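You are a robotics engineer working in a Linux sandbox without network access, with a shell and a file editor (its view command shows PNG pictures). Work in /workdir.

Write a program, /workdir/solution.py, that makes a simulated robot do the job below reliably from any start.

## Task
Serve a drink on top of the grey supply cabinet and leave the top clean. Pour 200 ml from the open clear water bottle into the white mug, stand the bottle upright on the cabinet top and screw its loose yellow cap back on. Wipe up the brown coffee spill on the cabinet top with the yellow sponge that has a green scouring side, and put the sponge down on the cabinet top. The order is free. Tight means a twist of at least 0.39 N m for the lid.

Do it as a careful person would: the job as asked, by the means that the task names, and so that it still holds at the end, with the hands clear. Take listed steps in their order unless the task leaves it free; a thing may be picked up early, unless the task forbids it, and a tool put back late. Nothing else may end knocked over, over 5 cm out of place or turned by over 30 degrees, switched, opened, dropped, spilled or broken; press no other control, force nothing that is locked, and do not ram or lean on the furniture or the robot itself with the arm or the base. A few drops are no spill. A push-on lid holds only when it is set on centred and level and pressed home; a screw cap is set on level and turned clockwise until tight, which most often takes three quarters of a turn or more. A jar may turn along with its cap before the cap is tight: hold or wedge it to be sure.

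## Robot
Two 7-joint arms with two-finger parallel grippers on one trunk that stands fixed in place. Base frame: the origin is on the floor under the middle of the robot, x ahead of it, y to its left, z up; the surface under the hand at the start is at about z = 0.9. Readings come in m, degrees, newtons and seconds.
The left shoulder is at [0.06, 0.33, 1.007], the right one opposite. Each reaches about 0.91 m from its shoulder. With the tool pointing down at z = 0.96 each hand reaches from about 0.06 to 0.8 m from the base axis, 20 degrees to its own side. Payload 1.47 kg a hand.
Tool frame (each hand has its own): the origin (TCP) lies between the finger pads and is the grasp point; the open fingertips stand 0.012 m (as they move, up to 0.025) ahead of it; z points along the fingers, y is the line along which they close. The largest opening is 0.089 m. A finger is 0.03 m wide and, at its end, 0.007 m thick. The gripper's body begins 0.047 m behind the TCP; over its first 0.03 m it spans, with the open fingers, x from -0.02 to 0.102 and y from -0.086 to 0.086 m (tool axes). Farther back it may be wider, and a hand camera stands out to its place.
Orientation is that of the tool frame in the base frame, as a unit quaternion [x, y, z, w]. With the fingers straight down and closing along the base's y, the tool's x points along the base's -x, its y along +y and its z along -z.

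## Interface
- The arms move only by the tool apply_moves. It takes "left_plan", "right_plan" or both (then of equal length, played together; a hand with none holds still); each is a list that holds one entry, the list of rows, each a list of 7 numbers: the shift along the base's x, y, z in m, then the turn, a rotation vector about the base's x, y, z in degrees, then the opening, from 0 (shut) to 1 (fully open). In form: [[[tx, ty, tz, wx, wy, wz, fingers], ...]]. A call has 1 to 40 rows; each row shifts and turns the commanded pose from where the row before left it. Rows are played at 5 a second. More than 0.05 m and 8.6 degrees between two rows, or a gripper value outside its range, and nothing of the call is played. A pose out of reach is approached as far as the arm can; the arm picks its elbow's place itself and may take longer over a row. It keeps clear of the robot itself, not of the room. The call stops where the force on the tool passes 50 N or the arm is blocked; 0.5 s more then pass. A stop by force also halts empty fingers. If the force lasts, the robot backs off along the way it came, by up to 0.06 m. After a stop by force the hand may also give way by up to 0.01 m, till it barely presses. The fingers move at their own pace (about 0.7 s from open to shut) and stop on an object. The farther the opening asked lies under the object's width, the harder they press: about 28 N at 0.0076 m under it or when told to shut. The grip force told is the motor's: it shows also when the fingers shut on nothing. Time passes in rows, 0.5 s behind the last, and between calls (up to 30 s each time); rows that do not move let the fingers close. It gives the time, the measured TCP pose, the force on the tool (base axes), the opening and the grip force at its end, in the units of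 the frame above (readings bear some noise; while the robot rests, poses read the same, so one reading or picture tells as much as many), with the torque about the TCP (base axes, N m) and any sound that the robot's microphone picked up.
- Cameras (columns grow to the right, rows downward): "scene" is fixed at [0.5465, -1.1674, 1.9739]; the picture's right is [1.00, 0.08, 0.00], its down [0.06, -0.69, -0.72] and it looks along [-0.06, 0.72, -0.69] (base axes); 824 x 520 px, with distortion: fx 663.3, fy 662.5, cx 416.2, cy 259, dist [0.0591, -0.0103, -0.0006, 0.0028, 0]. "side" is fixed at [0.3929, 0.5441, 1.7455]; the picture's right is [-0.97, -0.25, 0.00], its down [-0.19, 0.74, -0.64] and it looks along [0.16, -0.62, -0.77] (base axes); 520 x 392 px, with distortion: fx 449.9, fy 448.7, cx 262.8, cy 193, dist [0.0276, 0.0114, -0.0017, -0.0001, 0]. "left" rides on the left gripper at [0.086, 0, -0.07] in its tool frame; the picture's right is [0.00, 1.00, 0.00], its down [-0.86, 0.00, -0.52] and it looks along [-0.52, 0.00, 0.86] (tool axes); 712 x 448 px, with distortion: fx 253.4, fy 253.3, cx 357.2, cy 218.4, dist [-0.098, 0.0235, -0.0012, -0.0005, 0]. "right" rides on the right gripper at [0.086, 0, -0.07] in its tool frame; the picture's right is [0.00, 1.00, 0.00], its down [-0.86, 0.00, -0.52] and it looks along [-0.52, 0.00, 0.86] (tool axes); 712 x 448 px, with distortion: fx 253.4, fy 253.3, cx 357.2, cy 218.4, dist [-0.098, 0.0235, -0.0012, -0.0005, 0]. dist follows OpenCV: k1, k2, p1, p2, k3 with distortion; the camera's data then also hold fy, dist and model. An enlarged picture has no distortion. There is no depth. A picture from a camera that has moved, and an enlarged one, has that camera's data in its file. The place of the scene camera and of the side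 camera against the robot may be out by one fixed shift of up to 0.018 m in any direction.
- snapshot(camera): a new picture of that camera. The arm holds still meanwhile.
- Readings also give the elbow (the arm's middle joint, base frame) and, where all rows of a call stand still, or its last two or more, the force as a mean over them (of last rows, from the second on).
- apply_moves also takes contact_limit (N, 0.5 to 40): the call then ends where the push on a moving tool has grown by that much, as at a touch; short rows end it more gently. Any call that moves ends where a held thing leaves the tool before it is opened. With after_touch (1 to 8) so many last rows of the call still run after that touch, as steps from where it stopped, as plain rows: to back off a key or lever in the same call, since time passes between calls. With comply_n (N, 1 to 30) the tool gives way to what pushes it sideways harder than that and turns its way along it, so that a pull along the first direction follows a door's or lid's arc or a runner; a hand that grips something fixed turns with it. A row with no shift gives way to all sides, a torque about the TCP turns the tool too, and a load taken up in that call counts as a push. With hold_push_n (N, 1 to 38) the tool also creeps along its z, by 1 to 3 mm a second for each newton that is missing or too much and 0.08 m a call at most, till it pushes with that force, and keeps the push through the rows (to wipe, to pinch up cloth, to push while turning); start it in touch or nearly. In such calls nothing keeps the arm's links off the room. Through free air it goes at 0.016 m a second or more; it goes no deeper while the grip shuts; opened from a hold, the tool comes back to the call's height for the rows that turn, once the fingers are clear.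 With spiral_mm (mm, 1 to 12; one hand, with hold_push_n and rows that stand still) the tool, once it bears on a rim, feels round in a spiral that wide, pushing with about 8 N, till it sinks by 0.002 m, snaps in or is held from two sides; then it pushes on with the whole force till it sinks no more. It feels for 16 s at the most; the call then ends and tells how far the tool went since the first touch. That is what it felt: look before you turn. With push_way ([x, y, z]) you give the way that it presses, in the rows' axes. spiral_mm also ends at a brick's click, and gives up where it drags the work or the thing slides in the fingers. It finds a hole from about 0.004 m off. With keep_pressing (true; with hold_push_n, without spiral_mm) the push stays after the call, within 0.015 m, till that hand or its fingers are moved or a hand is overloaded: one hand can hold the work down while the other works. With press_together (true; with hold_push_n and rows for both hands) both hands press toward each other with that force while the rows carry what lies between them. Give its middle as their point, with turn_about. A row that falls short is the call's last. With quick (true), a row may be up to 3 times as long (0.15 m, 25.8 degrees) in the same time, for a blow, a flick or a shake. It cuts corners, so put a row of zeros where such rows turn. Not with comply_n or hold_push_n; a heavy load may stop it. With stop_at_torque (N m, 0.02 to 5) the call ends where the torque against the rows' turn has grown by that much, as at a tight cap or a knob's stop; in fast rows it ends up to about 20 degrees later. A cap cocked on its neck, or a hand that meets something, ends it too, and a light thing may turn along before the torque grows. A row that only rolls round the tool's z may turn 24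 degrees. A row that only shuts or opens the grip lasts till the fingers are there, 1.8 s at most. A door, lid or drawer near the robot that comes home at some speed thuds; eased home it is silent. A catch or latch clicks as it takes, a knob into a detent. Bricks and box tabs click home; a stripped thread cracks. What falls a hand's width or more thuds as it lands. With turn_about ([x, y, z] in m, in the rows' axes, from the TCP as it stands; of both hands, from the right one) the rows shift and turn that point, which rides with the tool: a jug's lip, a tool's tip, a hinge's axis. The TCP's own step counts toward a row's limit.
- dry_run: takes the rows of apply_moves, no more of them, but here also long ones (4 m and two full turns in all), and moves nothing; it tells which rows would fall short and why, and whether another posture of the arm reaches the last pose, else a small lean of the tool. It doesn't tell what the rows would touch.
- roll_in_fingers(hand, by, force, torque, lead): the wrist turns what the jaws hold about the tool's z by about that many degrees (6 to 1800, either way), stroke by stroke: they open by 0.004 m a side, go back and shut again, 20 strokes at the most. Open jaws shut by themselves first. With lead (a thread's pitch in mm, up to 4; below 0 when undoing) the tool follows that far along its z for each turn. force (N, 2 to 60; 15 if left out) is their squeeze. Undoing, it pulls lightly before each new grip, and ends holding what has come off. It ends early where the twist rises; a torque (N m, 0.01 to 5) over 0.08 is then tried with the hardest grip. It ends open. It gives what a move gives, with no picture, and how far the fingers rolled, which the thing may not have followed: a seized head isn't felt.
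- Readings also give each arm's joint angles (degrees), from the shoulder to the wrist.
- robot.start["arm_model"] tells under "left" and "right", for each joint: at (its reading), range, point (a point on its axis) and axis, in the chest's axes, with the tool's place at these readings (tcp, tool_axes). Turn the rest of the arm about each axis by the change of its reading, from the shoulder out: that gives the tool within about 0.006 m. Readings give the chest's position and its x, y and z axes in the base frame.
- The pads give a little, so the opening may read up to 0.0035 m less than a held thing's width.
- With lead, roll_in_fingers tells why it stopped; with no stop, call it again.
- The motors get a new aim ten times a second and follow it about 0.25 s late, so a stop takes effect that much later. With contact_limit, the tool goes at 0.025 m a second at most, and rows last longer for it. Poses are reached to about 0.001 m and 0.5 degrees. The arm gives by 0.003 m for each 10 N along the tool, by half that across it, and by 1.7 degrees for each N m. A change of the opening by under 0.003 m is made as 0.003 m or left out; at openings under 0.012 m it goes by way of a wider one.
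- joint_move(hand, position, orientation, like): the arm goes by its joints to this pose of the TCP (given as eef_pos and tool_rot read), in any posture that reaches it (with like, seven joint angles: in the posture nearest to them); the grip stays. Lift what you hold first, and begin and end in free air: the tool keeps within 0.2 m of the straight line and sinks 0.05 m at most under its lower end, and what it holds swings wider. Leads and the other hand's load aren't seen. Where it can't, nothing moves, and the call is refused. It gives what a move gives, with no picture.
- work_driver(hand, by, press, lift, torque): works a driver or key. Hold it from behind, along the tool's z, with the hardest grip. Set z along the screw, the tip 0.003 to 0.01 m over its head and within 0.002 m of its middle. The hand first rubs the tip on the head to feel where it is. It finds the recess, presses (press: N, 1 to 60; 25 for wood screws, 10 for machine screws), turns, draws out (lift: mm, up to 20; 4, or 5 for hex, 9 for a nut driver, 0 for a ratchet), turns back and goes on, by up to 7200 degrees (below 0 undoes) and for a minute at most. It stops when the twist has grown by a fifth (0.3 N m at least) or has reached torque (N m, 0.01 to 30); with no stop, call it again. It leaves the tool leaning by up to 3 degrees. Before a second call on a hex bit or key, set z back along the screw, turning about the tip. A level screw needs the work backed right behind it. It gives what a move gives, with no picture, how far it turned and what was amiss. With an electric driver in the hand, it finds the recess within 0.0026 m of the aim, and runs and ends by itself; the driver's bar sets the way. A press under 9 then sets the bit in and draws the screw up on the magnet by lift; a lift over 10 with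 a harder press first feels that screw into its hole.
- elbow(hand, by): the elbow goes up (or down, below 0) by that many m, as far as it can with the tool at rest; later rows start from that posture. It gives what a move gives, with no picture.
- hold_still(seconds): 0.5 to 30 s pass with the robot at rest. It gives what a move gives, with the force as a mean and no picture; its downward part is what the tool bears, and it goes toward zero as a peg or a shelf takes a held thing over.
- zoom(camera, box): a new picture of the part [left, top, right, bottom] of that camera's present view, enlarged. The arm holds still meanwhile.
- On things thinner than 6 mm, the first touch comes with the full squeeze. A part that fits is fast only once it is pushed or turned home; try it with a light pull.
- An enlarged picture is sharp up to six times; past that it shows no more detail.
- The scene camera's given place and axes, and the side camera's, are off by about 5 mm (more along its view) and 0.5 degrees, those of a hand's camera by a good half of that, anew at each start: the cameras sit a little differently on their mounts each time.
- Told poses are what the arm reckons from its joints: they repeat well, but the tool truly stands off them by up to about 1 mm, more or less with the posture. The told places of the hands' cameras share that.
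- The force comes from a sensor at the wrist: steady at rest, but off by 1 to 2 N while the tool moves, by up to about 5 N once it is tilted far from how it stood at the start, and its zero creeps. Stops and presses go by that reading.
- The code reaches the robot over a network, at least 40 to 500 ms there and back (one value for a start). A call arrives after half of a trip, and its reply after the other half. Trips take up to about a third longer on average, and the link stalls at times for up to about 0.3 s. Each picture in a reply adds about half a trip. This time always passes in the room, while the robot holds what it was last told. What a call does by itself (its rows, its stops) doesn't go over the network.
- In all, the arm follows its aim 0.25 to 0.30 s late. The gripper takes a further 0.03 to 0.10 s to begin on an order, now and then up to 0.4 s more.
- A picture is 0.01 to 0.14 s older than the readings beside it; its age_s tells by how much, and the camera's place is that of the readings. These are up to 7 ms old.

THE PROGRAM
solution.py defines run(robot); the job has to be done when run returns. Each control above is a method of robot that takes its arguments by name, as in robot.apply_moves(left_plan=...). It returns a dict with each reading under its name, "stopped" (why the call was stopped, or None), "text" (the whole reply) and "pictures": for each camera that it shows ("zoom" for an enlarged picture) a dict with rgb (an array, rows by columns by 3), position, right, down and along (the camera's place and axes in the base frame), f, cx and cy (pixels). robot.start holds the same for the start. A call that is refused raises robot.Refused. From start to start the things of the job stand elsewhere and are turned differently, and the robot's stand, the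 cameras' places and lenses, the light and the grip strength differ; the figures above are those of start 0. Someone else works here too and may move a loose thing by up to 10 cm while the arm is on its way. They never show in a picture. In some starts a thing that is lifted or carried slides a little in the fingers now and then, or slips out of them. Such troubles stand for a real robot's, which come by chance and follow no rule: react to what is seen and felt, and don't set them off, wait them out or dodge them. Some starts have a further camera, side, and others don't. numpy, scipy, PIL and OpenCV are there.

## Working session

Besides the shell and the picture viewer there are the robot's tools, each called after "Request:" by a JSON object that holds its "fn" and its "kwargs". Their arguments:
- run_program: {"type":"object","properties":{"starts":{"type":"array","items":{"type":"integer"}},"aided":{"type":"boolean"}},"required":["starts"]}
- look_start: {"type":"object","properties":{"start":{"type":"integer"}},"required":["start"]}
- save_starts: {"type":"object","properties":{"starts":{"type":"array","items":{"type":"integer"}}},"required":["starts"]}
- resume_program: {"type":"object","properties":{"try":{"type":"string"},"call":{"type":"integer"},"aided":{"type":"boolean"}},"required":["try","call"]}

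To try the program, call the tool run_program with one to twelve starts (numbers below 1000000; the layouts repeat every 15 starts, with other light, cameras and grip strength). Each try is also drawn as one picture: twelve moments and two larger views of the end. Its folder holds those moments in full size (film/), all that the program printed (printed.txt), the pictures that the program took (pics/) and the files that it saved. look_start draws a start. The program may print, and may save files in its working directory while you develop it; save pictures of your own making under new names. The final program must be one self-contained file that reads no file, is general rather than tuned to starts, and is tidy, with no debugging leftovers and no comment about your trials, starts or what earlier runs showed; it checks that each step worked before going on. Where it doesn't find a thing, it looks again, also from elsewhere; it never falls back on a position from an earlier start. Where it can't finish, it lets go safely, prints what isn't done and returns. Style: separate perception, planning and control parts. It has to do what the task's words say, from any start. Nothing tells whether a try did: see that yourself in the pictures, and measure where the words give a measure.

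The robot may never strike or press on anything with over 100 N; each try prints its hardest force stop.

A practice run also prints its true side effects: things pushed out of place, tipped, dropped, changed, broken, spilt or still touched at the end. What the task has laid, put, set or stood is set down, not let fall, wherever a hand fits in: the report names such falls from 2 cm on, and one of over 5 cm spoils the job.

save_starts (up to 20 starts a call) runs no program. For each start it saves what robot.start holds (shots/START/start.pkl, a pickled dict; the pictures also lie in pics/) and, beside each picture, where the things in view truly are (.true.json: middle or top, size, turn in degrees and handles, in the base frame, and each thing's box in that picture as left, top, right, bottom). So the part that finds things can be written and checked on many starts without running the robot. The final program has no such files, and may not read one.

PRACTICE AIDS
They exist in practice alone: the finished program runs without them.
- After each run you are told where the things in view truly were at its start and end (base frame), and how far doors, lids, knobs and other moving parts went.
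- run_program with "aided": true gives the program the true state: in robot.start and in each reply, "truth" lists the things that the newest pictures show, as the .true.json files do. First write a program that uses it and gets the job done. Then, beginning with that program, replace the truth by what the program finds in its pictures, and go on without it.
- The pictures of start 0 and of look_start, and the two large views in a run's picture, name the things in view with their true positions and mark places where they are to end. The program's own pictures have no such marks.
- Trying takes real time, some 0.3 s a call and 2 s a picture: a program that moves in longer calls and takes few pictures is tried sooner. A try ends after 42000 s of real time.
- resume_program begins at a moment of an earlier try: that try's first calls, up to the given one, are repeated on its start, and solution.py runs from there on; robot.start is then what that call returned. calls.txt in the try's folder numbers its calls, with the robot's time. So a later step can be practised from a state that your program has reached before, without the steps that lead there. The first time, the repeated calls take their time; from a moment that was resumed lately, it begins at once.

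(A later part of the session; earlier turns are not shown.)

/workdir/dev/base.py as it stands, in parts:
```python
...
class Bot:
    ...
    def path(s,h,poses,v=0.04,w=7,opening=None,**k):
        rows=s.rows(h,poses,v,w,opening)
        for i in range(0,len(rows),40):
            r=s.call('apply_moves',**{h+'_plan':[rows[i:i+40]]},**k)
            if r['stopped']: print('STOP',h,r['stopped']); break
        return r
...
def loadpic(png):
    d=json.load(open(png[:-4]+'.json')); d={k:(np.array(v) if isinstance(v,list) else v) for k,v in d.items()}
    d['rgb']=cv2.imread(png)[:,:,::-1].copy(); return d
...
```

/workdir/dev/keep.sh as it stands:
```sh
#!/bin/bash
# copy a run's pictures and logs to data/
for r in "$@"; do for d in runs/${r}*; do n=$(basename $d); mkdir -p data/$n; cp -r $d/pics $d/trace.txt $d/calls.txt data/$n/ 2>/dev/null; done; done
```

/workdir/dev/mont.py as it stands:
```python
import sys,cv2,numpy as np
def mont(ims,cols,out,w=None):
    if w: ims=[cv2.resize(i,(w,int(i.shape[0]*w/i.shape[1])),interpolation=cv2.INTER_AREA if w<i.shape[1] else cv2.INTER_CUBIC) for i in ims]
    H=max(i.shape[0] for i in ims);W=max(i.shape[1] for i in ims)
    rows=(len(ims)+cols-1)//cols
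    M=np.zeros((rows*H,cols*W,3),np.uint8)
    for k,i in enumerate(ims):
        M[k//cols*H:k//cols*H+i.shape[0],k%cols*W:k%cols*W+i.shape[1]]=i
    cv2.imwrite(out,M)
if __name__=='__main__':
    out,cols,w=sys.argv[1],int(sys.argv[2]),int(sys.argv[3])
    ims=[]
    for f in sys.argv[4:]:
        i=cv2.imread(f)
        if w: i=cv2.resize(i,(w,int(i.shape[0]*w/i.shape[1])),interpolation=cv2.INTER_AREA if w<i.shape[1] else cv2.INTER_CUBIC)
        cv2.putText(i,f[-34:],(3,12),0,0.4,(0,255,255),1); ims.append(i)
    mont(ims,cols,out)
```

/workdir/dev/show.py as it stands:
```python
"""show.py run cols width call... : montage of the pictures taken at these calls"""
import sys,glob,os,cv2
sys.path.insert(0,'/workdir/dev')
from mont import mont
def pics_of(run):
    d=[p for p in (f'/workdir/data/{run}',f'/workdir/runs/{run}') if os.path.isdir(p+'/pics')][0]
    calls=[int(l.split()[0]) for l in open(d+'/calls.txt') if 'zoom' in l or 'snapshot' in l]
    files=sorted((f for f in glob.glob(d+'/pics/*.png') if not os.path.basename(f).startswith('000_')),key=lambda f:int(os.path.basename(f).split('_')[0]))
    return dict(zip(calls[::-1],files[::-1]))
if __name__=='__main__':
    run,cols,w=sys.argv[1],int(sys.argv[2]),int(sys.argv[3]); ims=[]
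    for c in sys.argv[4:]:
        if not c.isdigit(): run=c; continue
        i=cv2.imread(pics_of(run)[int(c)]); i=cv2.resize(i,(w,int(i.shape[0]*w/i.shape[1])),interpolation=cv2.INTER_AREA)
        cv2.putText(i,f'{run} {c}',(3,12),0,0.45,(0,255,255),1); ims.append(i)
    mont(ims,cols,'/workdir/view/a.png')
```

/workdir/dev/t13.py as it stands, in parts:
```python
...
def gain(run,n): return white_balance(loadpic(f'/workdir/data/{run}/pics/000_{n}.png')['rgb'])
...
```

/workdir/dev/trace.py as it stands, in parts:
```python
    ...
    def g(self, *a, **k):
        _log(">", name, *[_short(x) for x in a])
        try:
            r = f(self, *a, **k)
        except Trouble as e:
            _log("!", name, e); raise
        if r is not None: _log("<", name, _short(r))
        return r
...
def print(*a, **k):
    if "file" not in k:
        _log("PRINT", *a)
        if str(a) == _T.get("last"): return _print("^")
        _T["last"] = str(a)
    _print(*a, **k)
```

Request:
{"fn": "run_program", "kwargs": {"starts": [25,50,52,53,57,59,60,61,62], "aided": true}}

```text
start 25: the program ran to its end; ended at 315 s after 220 calls; force stops 0; side effects: none; picture: runs/031_start25/film.png
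truly, at the start (base frame, m): water bottle middle [0.698, -0.164, 1.006], turned -178.0 degrees; mug middle [0.52, 0.087, 0.947], turned 92.0 degrees; supply cabinet top top [0.523, -0.23, 0.9], turned -90.0 degrees; sponge middle [0.4, 0.06, 0.916]; spray bottle trigger middle [0.62, 0.097, 1.125], turned to -0.0 degrees (shut 0.0, open 20.0); spray bottle middle [0.62, 0.06, 1.035], turned -90.0 degrees; desk fan vanes middle [0.524, -0.83, 1.145], turned to 0.0 degrees (shut 0.0, open 180.0)
truly, at the end (base frame, m): water bottle middle [0.349, -0.056, 1.006], turned -81.0 degrees; mug middle [0.52, 0.087, 0.947], turned 92.0 degrees; supply cabinet top top [0.523, -0.23, 0.9], turned -90.0 degrees; sponge middle [0.387, 0.058, 0.916]; lid middle [0.349, -0.056, 1.11], turned 65.0 degrees; spray bottle trigger middle [0.62, 0.097, 1.125], turned to -0.0 degrees (shut 0.0, open 20.0); dust cloth middle [0.519, -0.399, 0.903], its own corners [[0.675, -0.557, 0.903], [0.677, -0.255, 0.903], [0.373, -0.247, 0.904], [0.371, -0.549, 0.904]], 100% lying open
truly, parts that move: spray bottle trigger turns from 0 (shut) to 20 (open) degrees: -0 at the start, -0 to -0 on the way, -0 at the end; desk fan vanes turns from 0 (shut) to 180 (open) degrees: 0 at the start, 0 to 0 on the way, 0 at the end
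pour: level 199 weighed 175 total 398->405 48s grip 14.6
checked 199
miss [ 0.  -0.2]
roll (273.0, 0.5655)
gap 1.8
The job is done.

start 50: the program ran to its end; ended at 390 s after 202 calls; force stops 0; side effects: none; picture: runs/031_start50/film.png
truly, at the start (base frame, m): water bottle middle [0.555, -0.19, 1.006], turned 52.0 degrees; mug middle [0.53, -0.012, 0.947], turned 90.0 degrees; supply cabinet top top [0.523, -0.23, 0.9], turned -90.0 degrees; sponge middle [0.381, 0.065, 0.916]; spray bottle trigger middle [0.62, 0.097, 1.125], turned to -0.0 degrees (shut 0.0, open 20.0); spray bottle middle [0.62, 0.06, 1.035], turned -90.0 degrees; lid middle [0.43, -0.17, 0.906], turned 90.0 degrees
truly, at the end (base frame, m): water bottle middle [0.347, -0.049, 1.006], turned 69.0 degrees; mug middle [0.53, -0.012, 0.947], turned 90.0 degrees; supply cabinet top top [0.523, -0.23, 0.9], turned -90.0 degrees; sponge middle [0.38, 0.061, 0.916]; lid middle [0.347, -0.049, 1.11], turned 56.0 degrees; spray bottle trigger middle [0.62, 0.097, 1.125], turned to -0.0 degrees (shut 0.0, open 20.0); dust cloth middle [0.519, -0.399, 0.903], its own corners [[0.675, -0.557, 0.903], [0.677, -0.255, 0.903], [0.373, -0.247, 0.904], [0.371, -0.549, 0.904]], 100% lying open
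truly, parts that move: spray bottle trigger turns from 0 (shut) to 20 (open) degrees: -0 at the start, -0 to -0 on the way, -0 at the end
pour: level 198 weighed 200 total 392->393 56s grip 15.4
checked 196
roll (226.0, 0.5655)
gap 2.0
The job is done.

start 52: the program ran to its end; ended at 423 s after 314 calls; force stops 0; side effects: none; picture: runs/031_start52/film.png
truly, at the start (base frame, m): water bottle middle [0.677, -0.079, 1.006], turned -11.0 degrees; mug middle [0.56, -0.03, 0.947], turned -57.0 degrees; supply cabinet top top [0.523, -0.18, 0.9], turned -90.0 degrees; sponge middle [0.406, 0.1, 0.916]; lid middle [0.43, -0.12, 0.906], turned 90.0 degrees; spray bottle trigger middle [0.62, 0.147, 1.125], turned to -0.0 degrees (shut 0.0, open 20.0); dust cloth middle [0.519, -0.349, 0.903], its own corners [[0.674, -0.508, 0.903], [0.677, -0.205, 0.903], [0.373, -0.197, 0.904], [0.371, -0.499, 0.904]], 100% lying open; spray bottle middle [0.62, 0.11, 1.035], turned -90.0 degrees
truly, at the end (base frame, m): water bottle middle [0.353, 0.004, 1.006], turned -16.0 degrees; mug middle [0.56, -0.03, 0.947], turned -57.0 degrees; supply cabinet top top [0.523, -0.18, 0.9], turned -90.0 degrees; sponge middle [0.387, 0.11, 0.916]; lid middle [0.353, 0.004, 1.11], turned -33.0 degrees; spray bottle trigger middle [0.62, 0.147, 1.125], turned to -0.0 degrees (shut 0.0, open 20.0); dust cloth middle [0.519, -0.349, 0.903], its own corners [[0.674, -0.508, 0.903], [0.677, -0.205, 0.903], [0.373, -0.197, 0.904], [0.371, -0.499, 0.904]], 100% lying open
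truly, parts that move: spray bottle trigger turns from 0 (shut) to 20 (open) degrees: -0 at the start, -0 to -0 on the way, -0 at the end
pour: level 199 weighed 219 total 297->279 51s grip 13.8
checked 200
Trouble in screwing the cap on: the cap has slid in the fingers.
roll (237.0, 0.5655)
gap 1.5
The job is done.

start 53: the program ran to its end; ended at 418 s after 260 calls; force stops 0; side effects: none; picture: runs/031_start53/film.png
truly, at the start (base frame, m): water bottle middle [0.333, -0.136, 1.006], turned -175.0 degrees; mug middle [0.68, -0.098, 0.947], turned -85.0 degrees; supply cabinet top top [0.523, -0.23, 0.9], turned -90.0 degrees; sponge middle [0.394, 0.064, 0.916]; spray bottle trigger middle [0.62, 0.097, 1.125], turned to -0.0 degrees (shut 0.0, open 20.0); spray bottle middle [0.62, 0.06, 1.035], turned -90.0 degrees; lid middle [0.43, -0.17, 0.906], turned 90.0 degrees
truly, at the end (base frame, m): water bottle middle [0.45, -0.038, 1.006], turned -126.0 degrees; mug middle [0.68, -0.098, 0.947], turned -85.0 degrees; supply cabinet top top [0.523, -0.23, 0.9], turned -90.0 degrees; sponge middle [0.387, 0.057, 0.916]; lid middle [0.45, -0.038, 1.11], turned 39.0 degrees; spray bottle trigger middle [0.62, 0.097, 1.125], turned to -0.0 degrees (shut 0.0, open 20.0); dust cloth middle [0.519, -0.399, 0.903], its own corners [[0.674, -0.558, 0.903], [0.677, -0.255, 0.903], [0.373, -0.247, 0.904], [0.371, -0.549, 0.904]], 100% lying open
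truly, parts that move: spray bottle trigger turns from 0 (shut) to 20 (open) degrees: -0 at the start, -0 to -0 on the way, -0 at the end
pour: level 195 weighed 166 total 356->331 68s grip 14.4
checked 196
roll (219.0, 0.5655)
gap 1.8
The job is done.

start 57: the program ran to its end; ended at 349 s after 204 calls; force stops 0; side effects: none; picture: runs/031_start57/film.png
truly, at the start (base frame, m): water bottle middle [0.345, -0.142, 1.006], turned -7.0 degrees; mug middle [0.53, 0.038, 0.947], turned 90.0 degrees; supply cabinet top top [0.523, -0.18, 0.9], turned -90.0 degrees; sponge middle [0.393, 0.111, 0.916]; spray bottle trigger middle [0.62, 0.147, 1.125], turned to -0.0 degrees (shut 0.0, open 20.0); spray bottle middle [0.62, 0.11, 1.035], turned -90.0 degrees; lid middle [0.43, -0.12, 0.906], turned 90.0 degrees; dust cloth middle [0.519, -0.349, 0.903], its own corners [[0.675, -0.507, 0.903], [0.677, -0.205, 0.903], [0.373, -0.197, 0.904], [0.371, -0.499, 0.904]], 100% lying open
truly, at the end (base frame, m): water bottle middle [0.347, -0.019, 1.006], turned -13.0 degrees; mug middle [0.53, 0.038, 0.947], turned 90.0 degrees; supply cabinet top top [0.523, -0.18, 0.9], turned -90.0 degrees; sponge middle [0.367, 0.106, 0.916]; lid middle [0.347, -0.019, 1.11], turned 32.0 degrees; spray bottle trigger middle [0.62, 0.147, 1.125], turned to -0.0 degrees (shut 0.0, open 20.0); dust cloth middle [0.519, -0.349, 0.903], its own corners [[0.675, -0.507, 0.903], [0.677, -0.205, 0.903], [0.373, -0.197, 0.904], [0.371, -0.499, 0.904]], 100% lying open
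truly, parts that move: spray bottle trigger turns from 0 (shut) to 20 (open) degrees: -0 at the start, -0 to -0 on the way, -0 at the end
pour: level 197 weighed 210 total 298->285 53s grip 14.2
checked 198
roll (272.0, 0.5655)
gap 1.7
The job is done.

start 59: the program ran to its end; ended at 414 s after 281 calls; force stops 0; side effects: none; picture: runs/031_start59/film.png
truly, at the start (base frame, m): water bottle middle [0.355, -0.086, 1.006], turned 91.0 degrees; mug middle [0.53, 0.038, 0.947], turned 90.0 degrees; supply cabinet top top [0.523, -0.18, 0.9], turned -90.0 degrees; sponge middle [0.4, 0.11, 0.916]; spray bottle trigger middle [0.62, 0.147, 1.125], turned to -0.0 degrees (shut 0.0, open 20.0); lid middle [0.43, -0.12, 0.906], turned 90.0 degrees; dust cloth middle [0.519, -0.349, 0.903], its own corners [[0.674, -0.508, 0.903], [0.677, -0.205, 0.903], [0.373, -0.197, 0.904], [0.371, -0.499, 0.904]], 100% lying open; spray bottle middle [0.62, 0.11, 1.035], turned -90.0 degrees
truly, at the end (base frame, m): water bottle middle [0.351, -0.003, 1.006], turned 104.0 degrees; mug middle [0.53, 0.038, 0.947], turned 90.0 degrees; supply cabinet top top [0.523, -0.18, 0.9], turned -90.0 degrees; sponge middle [0.384, 0.107, 0.916]; lid middle [0.351, -0.003, 1.11], turned 62.0 degrees; spray bottle trigger middle [0.62, 0.147, 1.125], turned to -0.0 degrees (shut 0.0, open 20.0); dust cloth middle [0.519, -0.349, 0.903], its own corners [[0.674, -0.508, 0.903], [0.677, -0.205, 0.903], [0.373, -0.197, 0.904], [0.371, -0.499, 0.904]], 100% lying open
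truly, parts that move: spray bottle trigger turns from 0 (shut) to 20 (open) degrees: -0 at the start, -0 to -0 on the way, -0 at the end
pour: level 204 weighed 200 total 384->381 54s grip 15.2
checked 205
roll (220.0, 0.5655)
gap 1.8
The job is done.

start 60: the program ran to its end; ended at 870 s after 632 calls; force stops 0; side effects: water bottle tipped; spilled 178 ml or g; something was spilt; picture: runs/031_start60/film.png
truly, at the start (base frame, m): water bottle middle [0.696, -0.046, 1.006], turned 36.0 degrees; mug middle [0.527, 0.111, 0.947], turned 98.0 degrees; supply cabinet top top [0.523, -0.18, 0.9], turned -90.0 degrees; sponge middle [0.397, 0.094, 0.916]; lid middle [0.43, -0.12, 0.906], turned 90.0 degrees; spray bottle trigger middle [0.62, 0.147, 1.125], turned to -0.0 degrees (shut 0.0, open 20.0); spray bottle middle [0.62, 0.11, 1.035], turned -90.0 degrees; dust cloth middle [0.519, -0.349, 0.903], its own corners [[0.674, -0.508, 0.903], [0.677, -0.205, 0.903], [0.373, -0.197, 0.904], [0.371, -0.499, 0.904]], 100% lying open
truly, at the end (base frame, m): water bottle middle [0.349, 0.028, 0.931], turned -137.0 degrees; mug middle [0.527, 0.111, 0.947], turned 98.0 degrees; supply cabinet top top [0.523, -0.18, 0.9], turned -90.0 degrees; sponge middle [0.384, 0.108, 0.916]; spray bottle trigger middle [0.62, 0.147, 1.125], turned to -0.0 degrees (shut 0.0, open 20.0); dust cloth middle [0.519, -0.349, 0.903], its own corners [[0.674, -0.508, 0.903], [0.677, -0.205, 0.903], [0.373, -0.197, 0.904], [0.371, -0.499, 0.904]], 100% lying open
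truly, parts that move: spray bottle trigger turns from 0 (shut) to 20 (open) degrees: -0 at the start, -0 to -0 on the way, -0 at the end
Trouble in pouring 200 ml: the mug is not where it was.
pour: level 22 weighed 35 total 393->401 23s grip 15.0
Trouble in pouring 200 ml: the bottle has slid too far in the fingers.
Trouble in pouring 200 ml: the bottle did not come to stand on the top.
pour: level 22 weighed 9 total 385->385 12s grip 16.0
Trouble in pouring 200 ml: the bottle has slid too far in the fingers.
^
Trouble in pouring 200 ml: the bottle did not come to stand on the top.
Trouble in pouring 200 ml: the bottle has slid too far in the fingers.
Trouble in pouring 200 ml: could not find the bottle.
Trouble in screwing the cap on: could not find the bottle.
^
^
^
^
^
^
^
Not done: pouring 200 ml, screwing the cap on.

start 61: the program ran to its end; ended at 397 s after 243 calls; force stops 0; side effects: none; picture: runs/031_start61/film.png
truly, at the start (base frame, m): water bottle middle [0.537, -0.092, 1.006], turned 162.0 degrees; mug middle [0.501, 0.105, 0.947], turned 88.0 degrees; supply cabinet top top [0.523, -0.18, 0.9], turned -90.0 degrees; sponge middle [0.4, 0.11, 0.916]; spray bottle trigger middle [0.62, 0.147, 1.125], turned to -0.0 degrees (shut 0.0, open 20.0); spray bottle middle [0.62, 0.11, 1.035], turned -90.0 degrees; lid middle [0.43, -0.12, 0.906], turned 90.0 degrees; dust cloth middle [0.519, -0.349, 0.903], its own corners [[0.674, -0.508, 0.903], [0.677, -0.205, 0.903], [0.373, -0.197, 0.904], [0.371, -0.499, 0.904]], 100% lying open
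truly, at the end (base frame, m): water bottle middle [0.348, -0.005, 1.006], turned -138.0 degrees; mug middle [0.501, 0.105, 0.947], turned 88.0 degrees; supply cabinet top top [0.523, -0.18, 0.9], turned -90.0 degrees; sponge middle [0.383, 0.109, 0.916]; lid middle [0.348, -0.005, 1.11], turned 64.0 degrees; spray bottle trigger middle [0.62, 0.147, 1.125], turned to -0.0 degrees (shut 0.0, open 20.0); dust cloth middle [0.519, -0.349, 0.903], its own corners [[0.674, -0.508, 0.903], [0.677, -0.205, 0.903], [0.373, -0.197, 0.904], [0.371, -0.499, 0.904]], 100% lying open
truly, parts that move: spray bottle trigger turns from 0 (shut) to 20 (open) degrees: -0 at the start, -0 to -0 on the way, -0 at the end
pour: level 205 weighed 189 total 368->392 51s grip 13.8
checked 205
miss [0.3 0.2]
miss [-1.  -0.9]
roll (218.0, 0.5655)
gap 1.8
The job is done.

start 62: the program ran to its end; ended at 423 s after 246 calls; force stops 0; side effects: none; picture: runs/031_start62/film.png
truly, at the start (base frame, m): water bottle middle [0.691, -0.049, 1.006], turned 106.0 degrees; mug middle [0.576, -0.058, 0.947], turned 93.0 degrees; supply cabinet top top [0.523, -0.18, 0.9], turned -90.0 degrees; sponge middle [0.388, 0.1, 0.916]; spray bottle trigger middle [0.62, 0.147, 1.125], turned to -0.0 degrees (shut 0.0, open 20.0); spray bottle middle [0.62, 0.11, 1.035], turned -90.0 degrees; lid middle [0.43, -0.12, 0.906], turned 90.0 degrees
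truly, at the end (base frame, m): water bottle middle [0.435, 0.031, 1.006], turned 122.0 degrees; mug middle [0.576, -0.058, 0.947], turned 93.0 degrees; supply cabinet top top [0.523, -0.18, 0.9], turned -90.0 degrees; sponge middle [0.381, 0.11, 0.916]; lid middle [0.435, 0.031, 1.11], turned -78.0 degrees; spray bottle trigger middle [0.62, 0.147, 1.125], turned to -0.0 degrees (shut 0.0, open 20.0); dust cloth middle [0.519, -0.349, 0.903], its own corners [[0.674, -0.508, 0.903], [0.677, -0.205, 0.903], [0.373, -0.197, 0.904], [0.371, -0.499, 0.904]], 100% lying open
truly, parts that move: spray bottle trigger turns from 0 (shut) to 20 (open) degrees: -0 at the start, -0 to -0 on the way, -0 at the end
pour: level 200 weighed 144 total 359->348 51s grip 16.6
checked 201
miss [ 0.7 -0.1]
miss [-1.1 -0. ]
roll (219.0, 0.5655)
gap 1.8
The job is done.
```

```bash
cd /workdir; dev/keep.sh 031; cp dev/prog.py keep/v6_prog.py; grep -vE "\]      [lr] \[" data/031_start60/trace.txt | grep -vE "make_sure|start_on|JOINT_MOVE|> follow_slip|> sight|> weigh|survey" | awk -F'[[ ]' '$2>50' | cut -c1-130 | head -230
```

```text
[60 114s] > grasp right bottle
[64 120s] ! grasp the mug is not where it was
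[64 120s] ! serve the mug is not where it was
[64 120s] PRINT Trouble in pouring 200 ml: the mug is not where it was.
[64 120s] > free_hands
[67 129s] > serve
[75 138s] > grasp right bottle
[79 144s] > refine right bottle _
[80 144s] < sight_from_side [ 0.6894 -0.0473  0.9   ]
[80 144s] < refine [ 0.6894 -0.0473  0.9   ]
[83 153s] < sight_from_side [ 0.69   -0.0468  0.9   ]
[84 156s] < weigh 36.6972
[85 158s] TRUTH water bottle [ 0.695 -0.043  1.007] 1
[88 162s] TRUTH water bottle [ 0.695 -0.042  1.046] 0
[89 165s] < weigh 449.5413
[91 169s] TRUTH water bottle [ 0.553 -0.002  1.122] 0
[92 173s] TRUTH water bottle [0.411 0.052 1.151] 1
[93 174s] TRUTH water bottle [0.42  0.034 1.127] 0
[98 178s] < follow_slip 0.0004,2.0139
[99 183s] < weigh 442.4057
[99 183s] tilt 0.0->66.3 served 0.0 total 393 flow 0.0
[100 188s] TRUTH water bottle [0.421 0.034 1.012] 66
[101 188s] < follow_slip 0.0010,7.6532
[101 188s] > read_level left -60.0000 40.0000
[102 188s] tilt 66.3->74.5 served 0.0 total 393 flow 0.0
[103 192s] TRUTH water bottle [0.418 0.033 1.01 ] 77
[103 192s] > stream
[103 192s] tilt 74.5->77.5 served 0.0 total 393 flow 0.0
[104 194s] TRUTH water bottle [0.419 0.033 1.012] 80
[104 194s] > read_level left -10.0000 50.3208
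[106 194s] < follow_slip 0.0010,7.6532
[106 194s] tilt 77.5->80.5 served 0.3 total 393 flow 0.3
[107 197s] TRUTH water bottle [0.419 0.033 1.014] 82
[107 197s] > read_level left -10.0000 65.6206
[108 197s] < read_level 29.2798
[109 197s] < follow_slip 0.0000,41.0824
[109 197s] ! stream the bottle has slid too far in the fingers
[109 197s] tilt 80.5->0.0 served 21.8 total 401 flow 5.3
[110 204s] TRUTH water bottle [0.42  0.034 1.129] 8
[111 206s] < weigh 407.7472
[111 206s] PRINT pour: level 22 weighed 35 total 393->401 23s grip 15.0
[111 206s] ! serve the bottle has slid too far in the fingers
[111 206s] PRINT Trouble in pouring 200 ml: the bottle has slid too far in the fingers.
[111 206s] > free_hands
[113 210s] > set_down right _
[114 210s] < follow_slip 0.0002,2.0339
[116 214s] TRUTH water bottle [ 0.342 -0.046  1.046] 2
[119 214s] < follow_slip 0.0012,8.3515
[120 214s] < follow_slip 0.0012,8.3515
[122 220s] TRUTH water bottle [ 0.345 -0.044  1.048] 8
[125 220s] < follow_slip 0.0000,0.4395
[126 220s] < follow_slip 0.0000,0.4395
[128 225s] TRUTH water bottle [ 0.345 -0.046  1.047] 1
[131 225s] < follow_slip 0.0007,8.3628
[132 225s] < follow_slip 0.0007,8.3628
[134 230s] TRUTH water bottle [ 0.344 -0.044  1.049] 8
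[137 230s] < follow_slip 0.0000,0.3030
[138 230s] < follow_slip 0.0000,0.3030
[140 237s] TRUTH water bottle [ 0.342 -0.047  1.046] 1
[143 237s] < follow_slip 0.0000,41.0824
[143 237s] ! set_down the bottle did not come to stand on the top
[143 237s] ! free_hands the bottle did not come to stand on the top
[143 237s] PRINT Trouble in pouring 200 ml: the bottle did not come to stand on the top.
[143 237s] > free_hands
[143 237s] > set_down right _
[144 237s] < follow_slip 0.0000,41.0824
[146 244s] TRUTH water bottle [ 0.346 -0.05   1.044] 36
[149 244s] < follow_slip 0.0022,3.5341
[150 244s] < follow_slip 0.0022,3.5341
[152 251s] TRUTH water bottle [ 0.339 -0.048  1.049] 8
[155 251s] < follow_slip 0.0026,4.7343
[156 251s] < follow_slip 0.0026,4.7343
[158 258s] TRUTH water bottle [ 0.345 -0.043  1.049] 10
[161 258s] < follow_slip 0.0026,4.7343
[162 262s] TRUTH water bottle [ 0.346 -0.042  1.034] 10
[162 262s] > lower right [ 0.3464 -0.0526  1.0162] 0.0120 3.5000
[163 265s] TRUTH water bottle [ 0.347 -0.044  1.009] 10
[163 265s] < lower -0.0009
[164 265s] < follow_slip 0.0026,5.6161
[164 265s] > let_go right
[165 268s] TRUTH water bottle [ 0.343 -0.027  1.007] 1
[168 274s] > serve
[179 285s] > grasp right bottle
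[183 292s] > refine right bottle _
[184 292s] < sight_from_side [ 0.338  -0.0314  0.9   ]
[184 292s] < refine [ 0.338  -0.0314  0.9   ]
[187 301s] < sight_from_side [ 0.3379 -0.0305  0.9   ]
[188 305s] < weigh 26.5036
[189 307s] TRUTH water bottle [ 0.34  -0.025  1.007] 1
[192 311s] TRUTH water bottle [ 0.339 -0.024  1.046] 1
[193 313s] < weigh 409.7859
[195 318s] TRUTH water bottle [0.42  0.033 1.127] 0
[200 322s] < follow_slip 0.0007,1.1831
[201 327s] < weigh 413.8634
[201 327s] tilt 0.0->70.0 served 21.8 total 385 flow 0.0
[202 332s] TRUTH water bottle [0.42  0.032 1.008] 70
[203 332s] < follow_slip 0.0013,10.6627
[203 332s] tilt 70.0->0.0 served 21.8 total 385 flow 0.0
[204 337s] TRUTH water bottle [0.42  0.032 1.128] 1
[205 339s] < weigh 427.1152
[205 339s] PRINT pour: level 22 weighed 9 total 385->385 12s grip 16.0
[205 339s] ! serve the bottle has slid too far in the fingers
[205 339s] PRINT Trouble in pouring 200 ml: the bottle has slid too far in the fingers.
[205 339s] > free_hands
[207 343s] > set_down right _
[208 343s] < follow_slip 0.0013,10.6627
[210 349s] TRUTH water bottle [ 0.545 -0.149  1.051] 10
[213 349s] < follow_slip 0.0006,1.3828
[214 349s] < follow_slip 0.0002,0.4158
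[216 355s] TRUTH water bottle [ 0.559 -0.152  1.047] 1
[219 355s] < follow_slip 0.0011,11.4411
[220 355s] < follow_slip 0.0011,11.4411
[222 361s] TRUTH water bottle [ 0.546 -0.151  1.05 ] 11
[225 361s] < follow_slip 0.0011,11.4411
[226 365s] TRUTH water bottle [ 0.546 -0.151  1.035] 11
[226 365s] > lower right [ 0.5393 -0.1585  1.0152] 0.0120 3.5000
[227 368s] TRUTH water bottle [ 0.547 -0.151  1.009] 11
[227 368s] < lower -0.0006
[228 368s] < follow_slip 0.0011,11.4411
[228 368s] > let_go right
[229 370s] TRUTH water bottle [ 0.563 -0.132  1.007] 2
[230 373s] TRUTH water bottle [ 0.559 -0.135  1.006] 0
[234 381s] > serve
[242 390s] > grasp right bottle
[246 396s] > refine right bottle _
[247 396s] < sight_from_side [ 0.553 -0.138  0.9  ]
[247 396s] < refine [ 0.553 -0.138  0.9  ]
[250 404s] < sight_from_side [ 0.5532 -0.1371  0.9   ]
[251 407s] < weigh 21.4067
[252 409s] TRUTH water bottle [ 0.557 -0.132  1.007] 1
[255 413s] TRUTH water bottle [ 0.557 -0.132  1.046] 0
[256 416s] < weigh 396.5341
[258 420s] TRUTH water bottle [0.421 0.033 1.137] 0
[263 425s] < follow_slip 0.0009,10.8832
[263 425s] ! serve the bottle has slid too far in the fingers
[263 425s] PRINT Trouble in pouring 200 ml: the bottle has slid too far in the fingers.
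[263 425s] > free_hands
[265 431s] > set_down right _
[266 431s] < follow_slip 0.0002,0.3504
[268 435s] TRUTH water bottle [ 0.346 -0.045  1.046] 0
[271 435s] < follow_slip 0.0009,9.0050
[272 435s] < follow_slip 0.0009,9.0050
[274 441s] TRUTH water bottle [ 0.344 -0.047  1.045] 9
[277 441s] < follow_slip 0.0004,0.5391
[278 441s] < follow_slip 0.0004,0.5391
[280 447s] TRUTH water bottle [ 0.344 -0.046  1.047] 0
[283 447s] < follow_slip 0.0006,8.8576
[284 447s] < follow_slip 0.0006,8.8576
[286 454s] TRUTH water bottle [ 0.342 -0.049  1.045] 9
[289 454s] < follow_slip 0.0007,7.8672
[290 454s] < follow_slip 0.0007,7.8672
[295 461s] < follow_slip 0.0005,9.0849
[295 461s] ! set_down the bottle did not come to stand on the top
[295 461s] ! free_hands the bottle did not come to stand on the top
[295 461s] PRINT Trouble in pouring 200 ml: the bottle did not come to stand on the top.
[295 461s] > free_hands
[295 461s] > set_down right _
[296 461s] < follow_slip 0.0005,9.0849
[298 466s] TRUTH water bottle [ 0.345 -0.047  1.045] 9
[301 466s] < follow_slip 0.0003,0.5988
[302 466s] < follow_slip 0.0003,0.5988
[304 471s] TRUTH water bottle [ 0.344 -0.046  1.047] 1
[307 471s] < follow_slip 0.0006,9.1973
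[308 471s] < follow_slip 0.0006,9.1973
[310 478s] TRUTH water bottle [ 0.343 -0.048  1.045] 9
[313 478s] < follow_slip 0.0006,9.1973
[314 482s] TRUTH water bottle [ 0.343 -0.047  1.03 ] 9
[314 482s] > lower right [ 0.3469 -0.0531  1.0135] 0.0120 3.5000
[315 484s] TRUTH water bottle [ 0.343 -0.048  1.009] 10
[315 484s] < lower 0.0040
[316 484s] < follow_slip 0.0001,0.9654
[317 487s] TRUTH water bottle [ 0.343 -0.048  1.045] 9
[318 487s] < follow_slip 0.0005,9.5608
[323 490s] < follow_slip 0.0009,0.1806
[324 490s] < follow_slip 0.0009,0.1806
[326 496s] TRUTH water bottle [ 0.343 -0.046  1.047] 1
[329 496s] < follow_slip 0.0009,0.1806
[330 500s] TRUTH water bottle [ 0.343 -0.046  1.032] 0
[330 500s] > lower right [ 0.3466 -0.0533  1.015 ] 0.0120 3.5000
[331 503s] TRUTH water bottle [ 0.343 -0.047  1.007] 0
[331 503s] < lower -0.0008
[332 503s] < follow_slip 0.0009,0.1806
[332 503s] > let_go right
[336 511s] > serve
[344 520s] > grasp right bottle
[348 525s] > refine right bottle _
[349 525s] < sight_from_side [ 0.3398 -0.0526  0.9   ]
[349 525s] < refine [ 0.3398 -0.0526  0.9   ]
[352 534s] < sight_from_side [ 0.3395 -0.052   0.9   ]
[353 536s] < weigh 44.8522
[354 539s] TRUTH water bottle [ 0.339 -0.046  1.007] 1
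[357 543s] TRUTH water bottle [ 0.338 -0.046  1.046] 0
[358 545s] < weigh 393.4760
[360 549s] TRUTH water bottle [ 0.446 -0.001  1.127] 1
[365 553s] < follow_slip 0.0000,40.9094
[365 553s] ! serve the bottle has slid too far in the fingers
[365 553s] PRINT Trouble in pouring 200 ml: the bottle has slid too far in the fingers.
[365 553s] > free_hands
[367 559s] > set_down right _
[368 559s] < follow_slip 0.0000,40.9094
[370 563s] TRUTH water bottle [ 0.346 -0.053  1.043] 41
[373 563s] < follow_slip 0.0000,40.9094
[374 566s] TRUTH water bottle [ 0.346 -0.052  1.029] 41
[374 566s] > lower right [ 0.3464 -0.0533  1.014 ] 0.0120 3.5000
[375 570s] TRUTH water bottle [ 0.345 -0.053  0.998] 41
[375 570s] < lower -0.0059
[376 570s] < follow_slip 0.0000,40.9094
[376 570s] > let_go right
[377 572s] TRUTH water bottle [0.349 0.028 0.931] 90
[377 572s] TRUTH sponge [0.384 0.108 0.916] 
[380 578s] > serve
[406 604s] ! serve could not find the bottle
[406 604s] PRINT Trouble in pouring 200 ml: could not find the bottle.
[406 604s] > free_hands
[408 607s] > close_bottle
[434 635s] ! close_bottle could not find the bottle
[434 635s] PRINT Trouble in screwing the cap on: could not find the bottle.
[434 635s] > free_hands
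[436 639s] > close_bottle
[462 670s] ! close_bottle could not find the bottle
[462 670s] PRINT Trouble in screwing the cap on: could not find the bottle.
[462 670s] > free_hands
[464 673s] > close_bottle
[490 704s] ! close_bottle could not find the bottle
[490 704s] PRINT Trouble in screwing the cap on: could not find the bottle.
[490 704s] > free_hands
[492 708s] > close_bottle
[518 737s] ! close_bottle could not find the bottle
[518 737s] PRINT Trouble in screwing the cap on: could not find the bottle.
[518 737s] > free_hands
```

View /workdir/runs/031_start60/film.png

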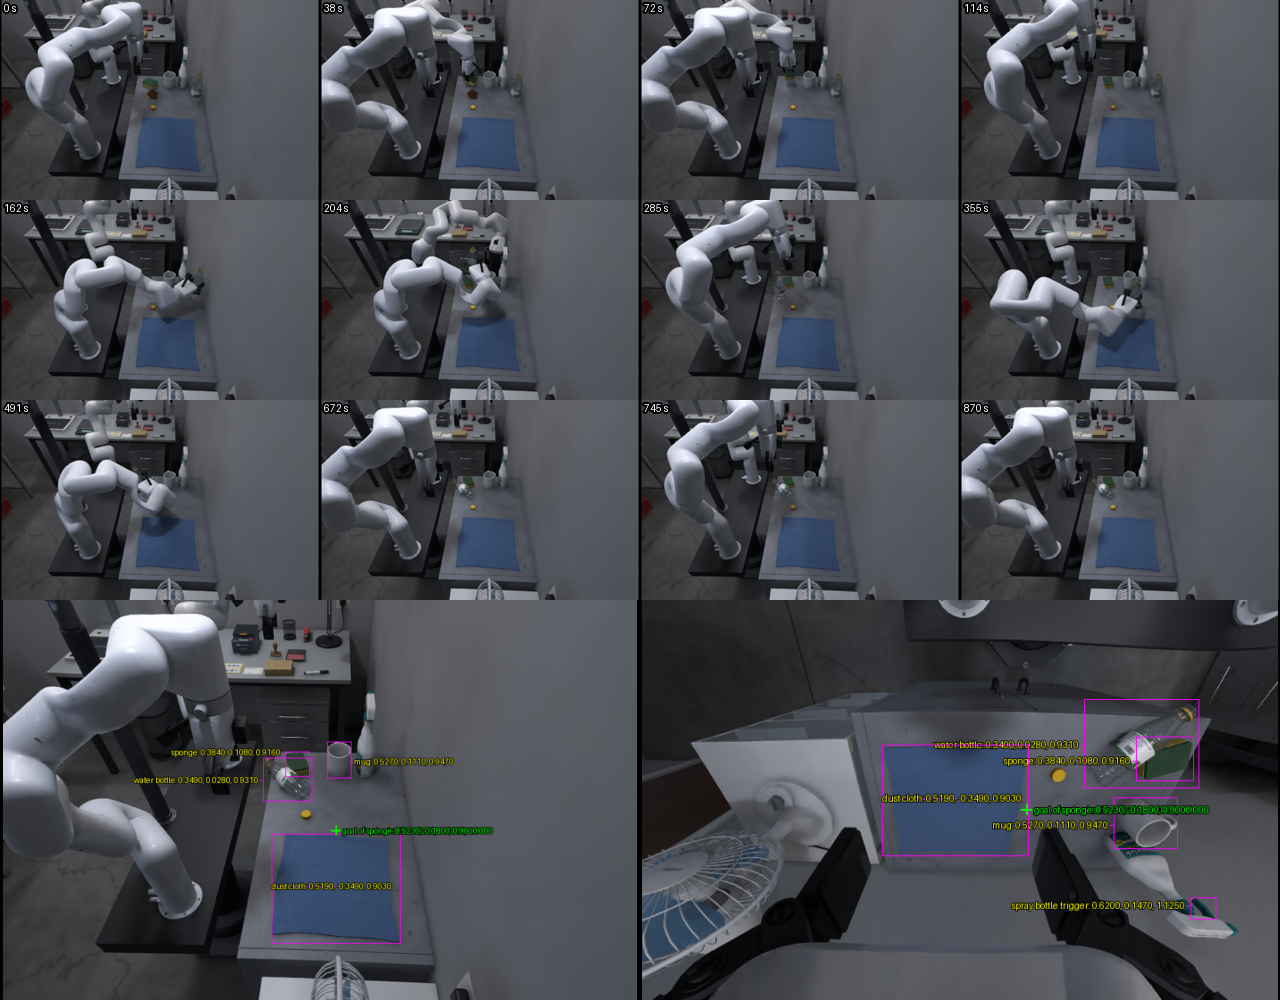

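```bash
cd /workdir/dev; cat t19.py; cat util.py; python - <<'E'
import cv2,numpy as np
from show import pics_of
from mont import mont
P=pics_of('031_start60')
ims=[]
for c in (87,98,101,109,119,125,143,191,203,263,356,365):
    if c not in P: print('no',c); continue
    i=cv2.imread(P[c]); 
    if c==365: cv2.imwrite('/workdir/view/b.png',i)
    i=cv2.resize(i[0:150,256:456],(400,300),interpolation=cv2.INTER_CUBIC); i=np.clip(i*1.6,0,255).astype('uint8'); cv2.putText(i,str(c),(3,12),0,.5,(0,255,255)); ims.append(i)
mont(ims,4,'/workdir/view/a.png')
E
```

```text
from t13 import *
import prog,inspect,os
src=inspect.getsource(prog.fit_band)
exec(src.replace('    if contrast.max() < 0.45','    fit_band.c=contrast.max()\n    if contrast.max() < 0.3'),prog.__dict__)
for d in sorted(sum((glob.glob(f'/workdir/data/{p}*') for p in sys.argv[1:]),[])):
    run=os.path.basename(d); P=pics_of(run); g=gain(run,'right'); out=[]; last=None; G=None
    for l in open(d+'/trace.txt'):
        if (m:=re.match(r'\[(\d+) \S+ > sight_from_side right 0.022',l)):
            T=tool_of(loadpic(P[int(m[1])+1])); G=inverse(T)@standing(*origin(T)[:2],bearing(T[:3,0]+T[:3,2]))
        if '> follow_slip right' in l: c=int(l[1:].split()[0])+1
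        elif '> follow_slip' in l: c=None
        if (m:=re.search(r'< follow_slip (\S+),(\S+)',l)) and c and c in P and m[0]!=last:
            last=m[0]; t=time.time(); r=prog.measure_held_bottle(mkview(P[c],gains=g),tool_of(loadpic(P[c])),G); t=time.time()-t
            out.append(f'{c}:{prog.fit_band.c:.2f}'+('' if r is None else '(%.0f,%.0f,%.0f)'%(r[0],r[1]*1e3,r[2])))
    print(run[3:],*out[:9])
print(t)
import sys; sys.path.insert(0,'/workdir/dev')
import numpy as np, cv2, glob, time, pickle
from prog import *
from base import load, loadpic
from mont import mont
np.set_printoptions(precision=4,suppress=True,linewidth=200)
def tool_of(pic):
    r,d,a=(np.array(pic[k]) for k in('right','down','along')); s,c=np.sin(np.radians(31.1)),np.cos(np.radians(31.1))
    T=np.eye(4); T[:3,1]=r; T[:3,0]=-c*d-s*a; T[:3,2]=-s*d+c*a; T[:3,3]=np.array(pic['position'])-T[:3,:3]@CAMERA_PLACE; return T
def mkview(png,width=OPEN,gains=None):
    pic=loadpic(png); return View(pic,white_balance(pic['rgb']) if gains is None else gains,placed(tool_of(pic),hand_spheres(width)))
def true_things(th):
    o={}
    if 'mug' in th: m=th['mug']; o['mug']=standing(*(np.array(m['centre'])-0.019*heading(m['yaw']))[:2],m['yaw'])
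    for a,b in(('bottle','water bottle'),('cap','lid'),('sprayer','spray bottle')):
        if b in th: o[a]=standing(*th[b]['centre'][:2],th[b]['yaw'] if a=='sprayer' else 0)
    if 'sponge' in th:
        c=np.array(th['sponge']['corners']); e=max((c[1]-c[0],c[2]-c[1]),key=lambda e:length(e[:2])); o['sponge']=standing(*th['sponge']['centre'][:2],bearing(e))
    return o
```

View /workdir/view/a.png

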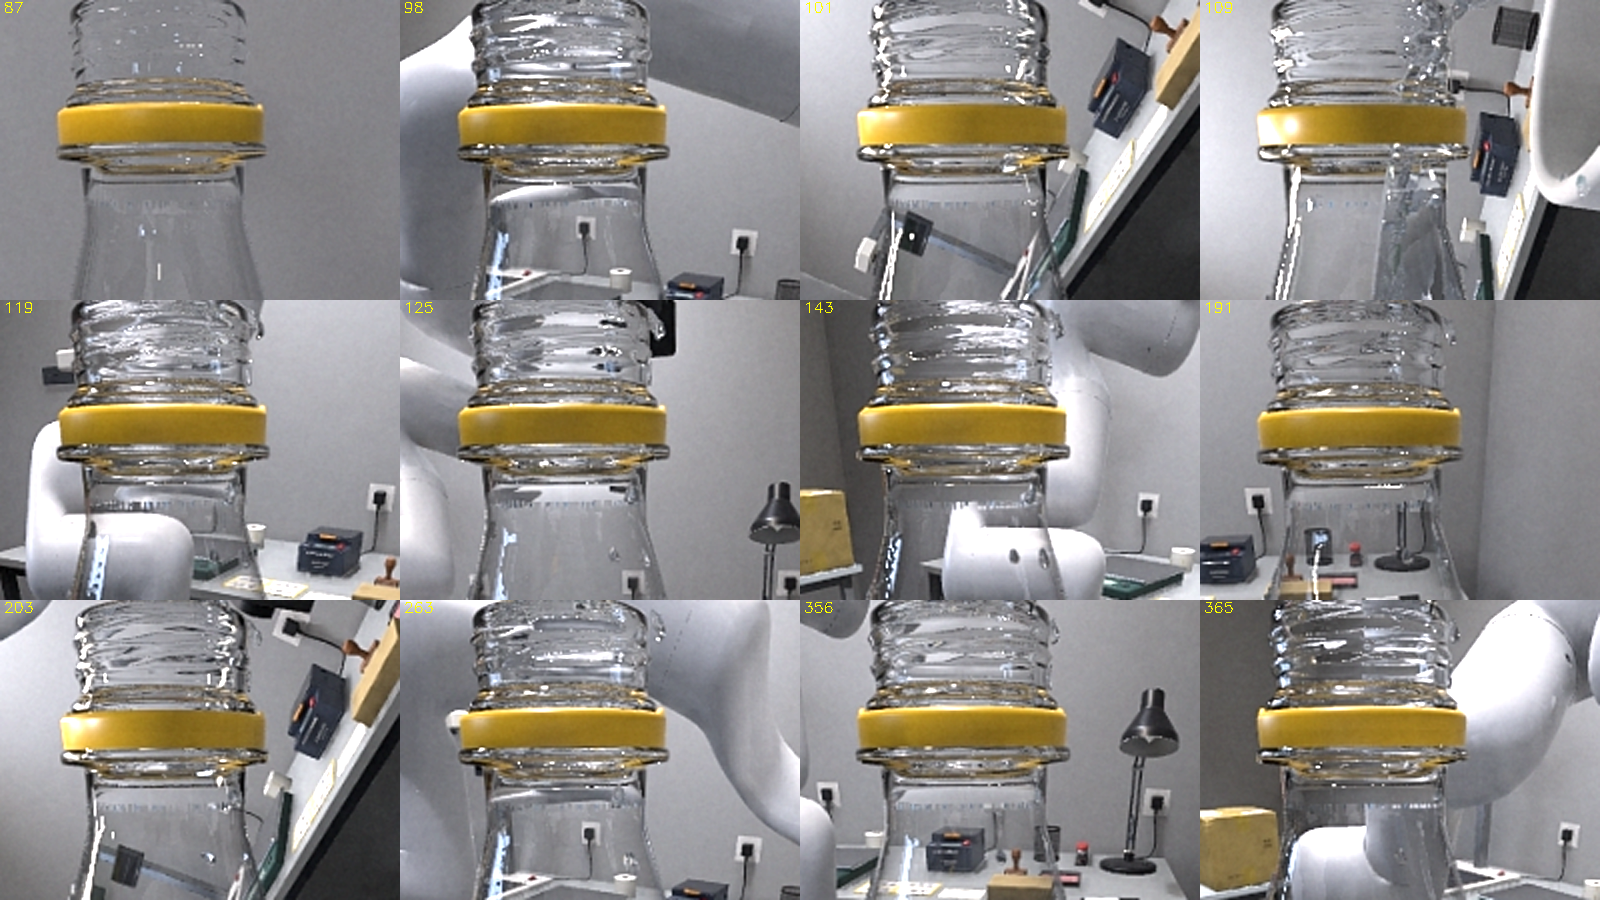

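```bash
cd /workdir/dev; cat t13.py | head -20; cat > t22.py <<'E'
from t13 import *
import os,prog
# hue of the held ring in every run
for d in sorted(sum((glob.glob(f'/workdir/data/{p}*') for p in sys.argv[1:]),[])):
    run=os.path.basename(d); P=pics_of(run); g=gain(run,'right'); cs=[]
    for l in open(d+'/trace.txt'):
        if '> follow_slip right' in l: cs.append(int(l[1:].split()[0])+1)
    out=[]
    for c in [cs[0],cs[min(4,len(cs)-1)],cs[-1]]:
        pic=loadpic(P[c]); rgb=cv2.GaussianBlur(pic['rgb'].astype(np.float32)*g,(0,0),.6)[20:110,300:410]
        R,G,B=np.moveaxis(rgb,2,0); t=R+G+B+9; am=(G-B)/t; hue=(R-G)/t/np.maximum(am,.02)
        m=ndimage.binary_erosion(am>.15,iterations=2)
        if m.any(): out.append('hue %.2f %.2f %.2f am %.2f'%(*np.percentile(hue[m],[5,50,95]),np.median(am[m])))
    print(run[3:],g.round(2),*out,np.median(rgb[m],0).round(),sep=' | ')
E
python t22.py 029 030 031
```

```text
from util import *
from show import pics_of
import re
def grip(pitch=0,h=.114): return inverse(hand_pose([0,0,h],0,pitch))
def held(p,g,G=grip()):
    v=mkview(p,gains=g); t=time.time(); r=measure_held_bottle(v,tool_of(loadpic(p)),G); held.t=time.time()-t
    return None if r is None else f'{r[0]:.1f}/{r[1]*1e3:.1f}'
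def gain(run,n): return white_balance(loadpic(f'/workdir/data/{run}/pics/000_{n}.png')['rgb'])
if __name__=='__main__':
    g=gain('021_start2','right')
    print('023',*[held(p,g) for p in sorted(glob.glob('/workdir/data/023_start2/pics/*right.png'))],held.t)
    P=pics_of('021_start2'); print('021',*[held(P[c],g) for c in (116,173,189,233,536)])
    P=pics_of('025_start2'); print('025',*[held(P[c],g,grip(20,.122)) for c in (57,70,74,87,120,130,137,140)],'|',*[held(P[c],g) for c in (195,199,258,265)])
    for run in ('025_start2','025_start3','025_start4','025_start7','025_start8','025_start10'):
        P=pics_of(run); L=open(f'/workdir/data/{run}/trace.txt').read().splitlines(); tr={}; print(run,end=' ')
        for l,nx,pv in zip(L,L[1:],['']+L):
            m=re.search(r'TRUTH (.*?) \[(.*?)\]',l)
            if m: tr[m[1]]=np.array(m[2].split(),float)
            m=re.match(r'\[(\d+) \S+ > sight_from_(above|side) (\w+) ?(\w*)',l)
            if m:
_start13 | [0.97 1.   1.  ] | hue 0.32 0.36 0.40 am 0.27 | hue 0.32 0.35 0.41 am 0.26 | hue 0.31 0.35 0.39 am 0.27 | [103.  82.  23.]
_start23 | [0.95 1.   0.98] | hue 0.33 0.37 0.39 am 0.27 | hue 0.34 0.36 0.41 am 0.25 | hue 0.31 0.36 0.38 am 0.27 | [107.  85.  24.]
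_start29 | [0.95 1.   1.04] | hue 0.33 0.36 0.41 am 0.28 | hue 0.33 0.36 0.40 am 0.28 | hue 0.34 0.36 0.40 am 0.28 | [96. 75. 19.]
_start31 | [1.03 1.   0.92] | hue 0.35 0.38 0.42 am 0.28 | hue 0.34 0.38 0.41 am 0.28 | hue 0.33 0.36 0.40 am 0.27 | [97. 77. 22.]
_start21 | [1.04 1.   0.91] | hue 0.34 0.37 0.41 am 0.28 | hue 0.33 0.36 0.42 am 0.26 | hue 0.34 0.36 0.40 am 0.28 | [76. 60. 14.]
_start22 | [1.04 1.   0.91] | hue 0.34 0.36 0.40 am 0.27 | hue 0.32 0.36 0.44 am 0.25 | hue 0.33 0.36 0.40 am 0.28 | [97. 77. 20.]
_start24 | [1.02 1.   0.93] | hue 0.34 0.37 0.41 am 0.27 | hue 0.32 0.36 0.43 am 0.27 | hue 0.33 0.37 0.41 am 0.27 | [86. 68. 19.]
_start25 | [1.03 1.   0.91] | [nan nan nan]
_start26 | [0.96 1.   0.97] | hue 0.32 0.36 0.39 am 0.28 | hue 0.33 0.36 0.44 am 0.27 | hue 0.31 0.36 0.40 am 0.28 | [90. 72. 19.]
_start28 | [1.   1.   0.97] | hue 0.35 0.37 0.42 am 0.28 | hue 0.34 0.36 0.42 am 0.25 | hue 0.35 0.38 0.41 am 0.28 | [120.  94.  24.]
_start32 | [0.98 1.   0.97] | hue 0.48 0.48 0.48 am 0.18 | [nan nan nan]
_start33 | [0.99 1.   0.98] | hue 0.33 0.35 0.39 am 0.28 | hue 0.43 0.44 0.45 am 0.20 | [104.  83.  35.]
_start34 | [1.   1.   0.98] | hue 0.30 0.34 0.40 am 0.28 | hue 0.29 0.34 0.42 am 0.27 | hue 0.29 0.34 0.40 am 0.28 | [87. 70. 18.]
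_start45 | [1.01 1.   0.97] | hue 0.34 0.38 0.41 am 0.28 | hue 0.33 0.36 0.42 am 0.27 | hue 0.33 0.37 0.40 am 0.28 | [112.  89.  24.]
_start25 | [1.03 1.   0.91] | hue 0.36 0.40 0.46 am 0.27 | hue 0.35 0.39 0.45 am 0.28 | hue 0.35 0.39 0.45 am 0.27 | [80. 62. 16.]
_start50 | [0.99 1.   0.97] | hue 0.32 0.36 0.40 am 0.28 | hue 0.31 0.36 0.44 am 0.27 | hue 0.31 0.36 0.40 am 0.28 | [101.  81.  21.]
_start52 | [0.99 1.   0.94] | hue 0.34 0.36 0.39 am 0.28 | hue 0.32 0.36 0.41 am 0.26 | hue 0.34 0.36 0.40 am 0.28 | [94. 74. 19.]
_start53 | [1.04 1.   0.92] | hue 0.35 0.38 0.42 am 0.27 | hue 0.35 0.37 0.42 am 0.27 | hue 0.34 0.37 0.42 am 0.28 | [98. 78. 21.]
_start57 | [1.01 1.   0.95] | hue 0.33 0.37 0.40 am 0.27 | hue 0.32 0.35 0.43 am 0.26 | hue 0.32 0.36 0.40 am 0.27 | [102.  81.  23.]
_start59 | [0.95 1.   1.03] | hue 0.30 0.34 0.38 am 0.28 | hue 0.32 0.36 0.41 am 0.28 | hue 0.31 0.35 0.39 am 0.28 | [99. 79. 20.]
_start60 | [1.   1.   0.96] | hue 0.35 0.38 0.41 am 0.28 | hue 0.35 0.38 0.41 am 0.28 | hue 0.34 0.36 0.40 am 0.30 | [144. 112.  23.]
_start61 | [0.98 1.   0.95] | hue 0.32 0.38 0.43 am 0.28 | hue 0.32 0.38 0.45 am 0.28 | hue 0.32 0.38 0.43 am 0.28 | [90. 71. 18.]
_start62 | [1.   1.   0.99] | hue 0.42 0.45 0.47 am 0.20 | hue 0.30 0.33 0.38 am 0.28 | [109.  88.  23.]
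numpy/_core/fromnumeric.py:3860: RuntimeWarning: Mean of empty slice.
  return _methods._mean(a, axis=axis, dtype=dtype,
numpy/_core/_methods.py:136: RuntimeWarning: invalid value encountered in divide
  ret = um.true_divide(
```

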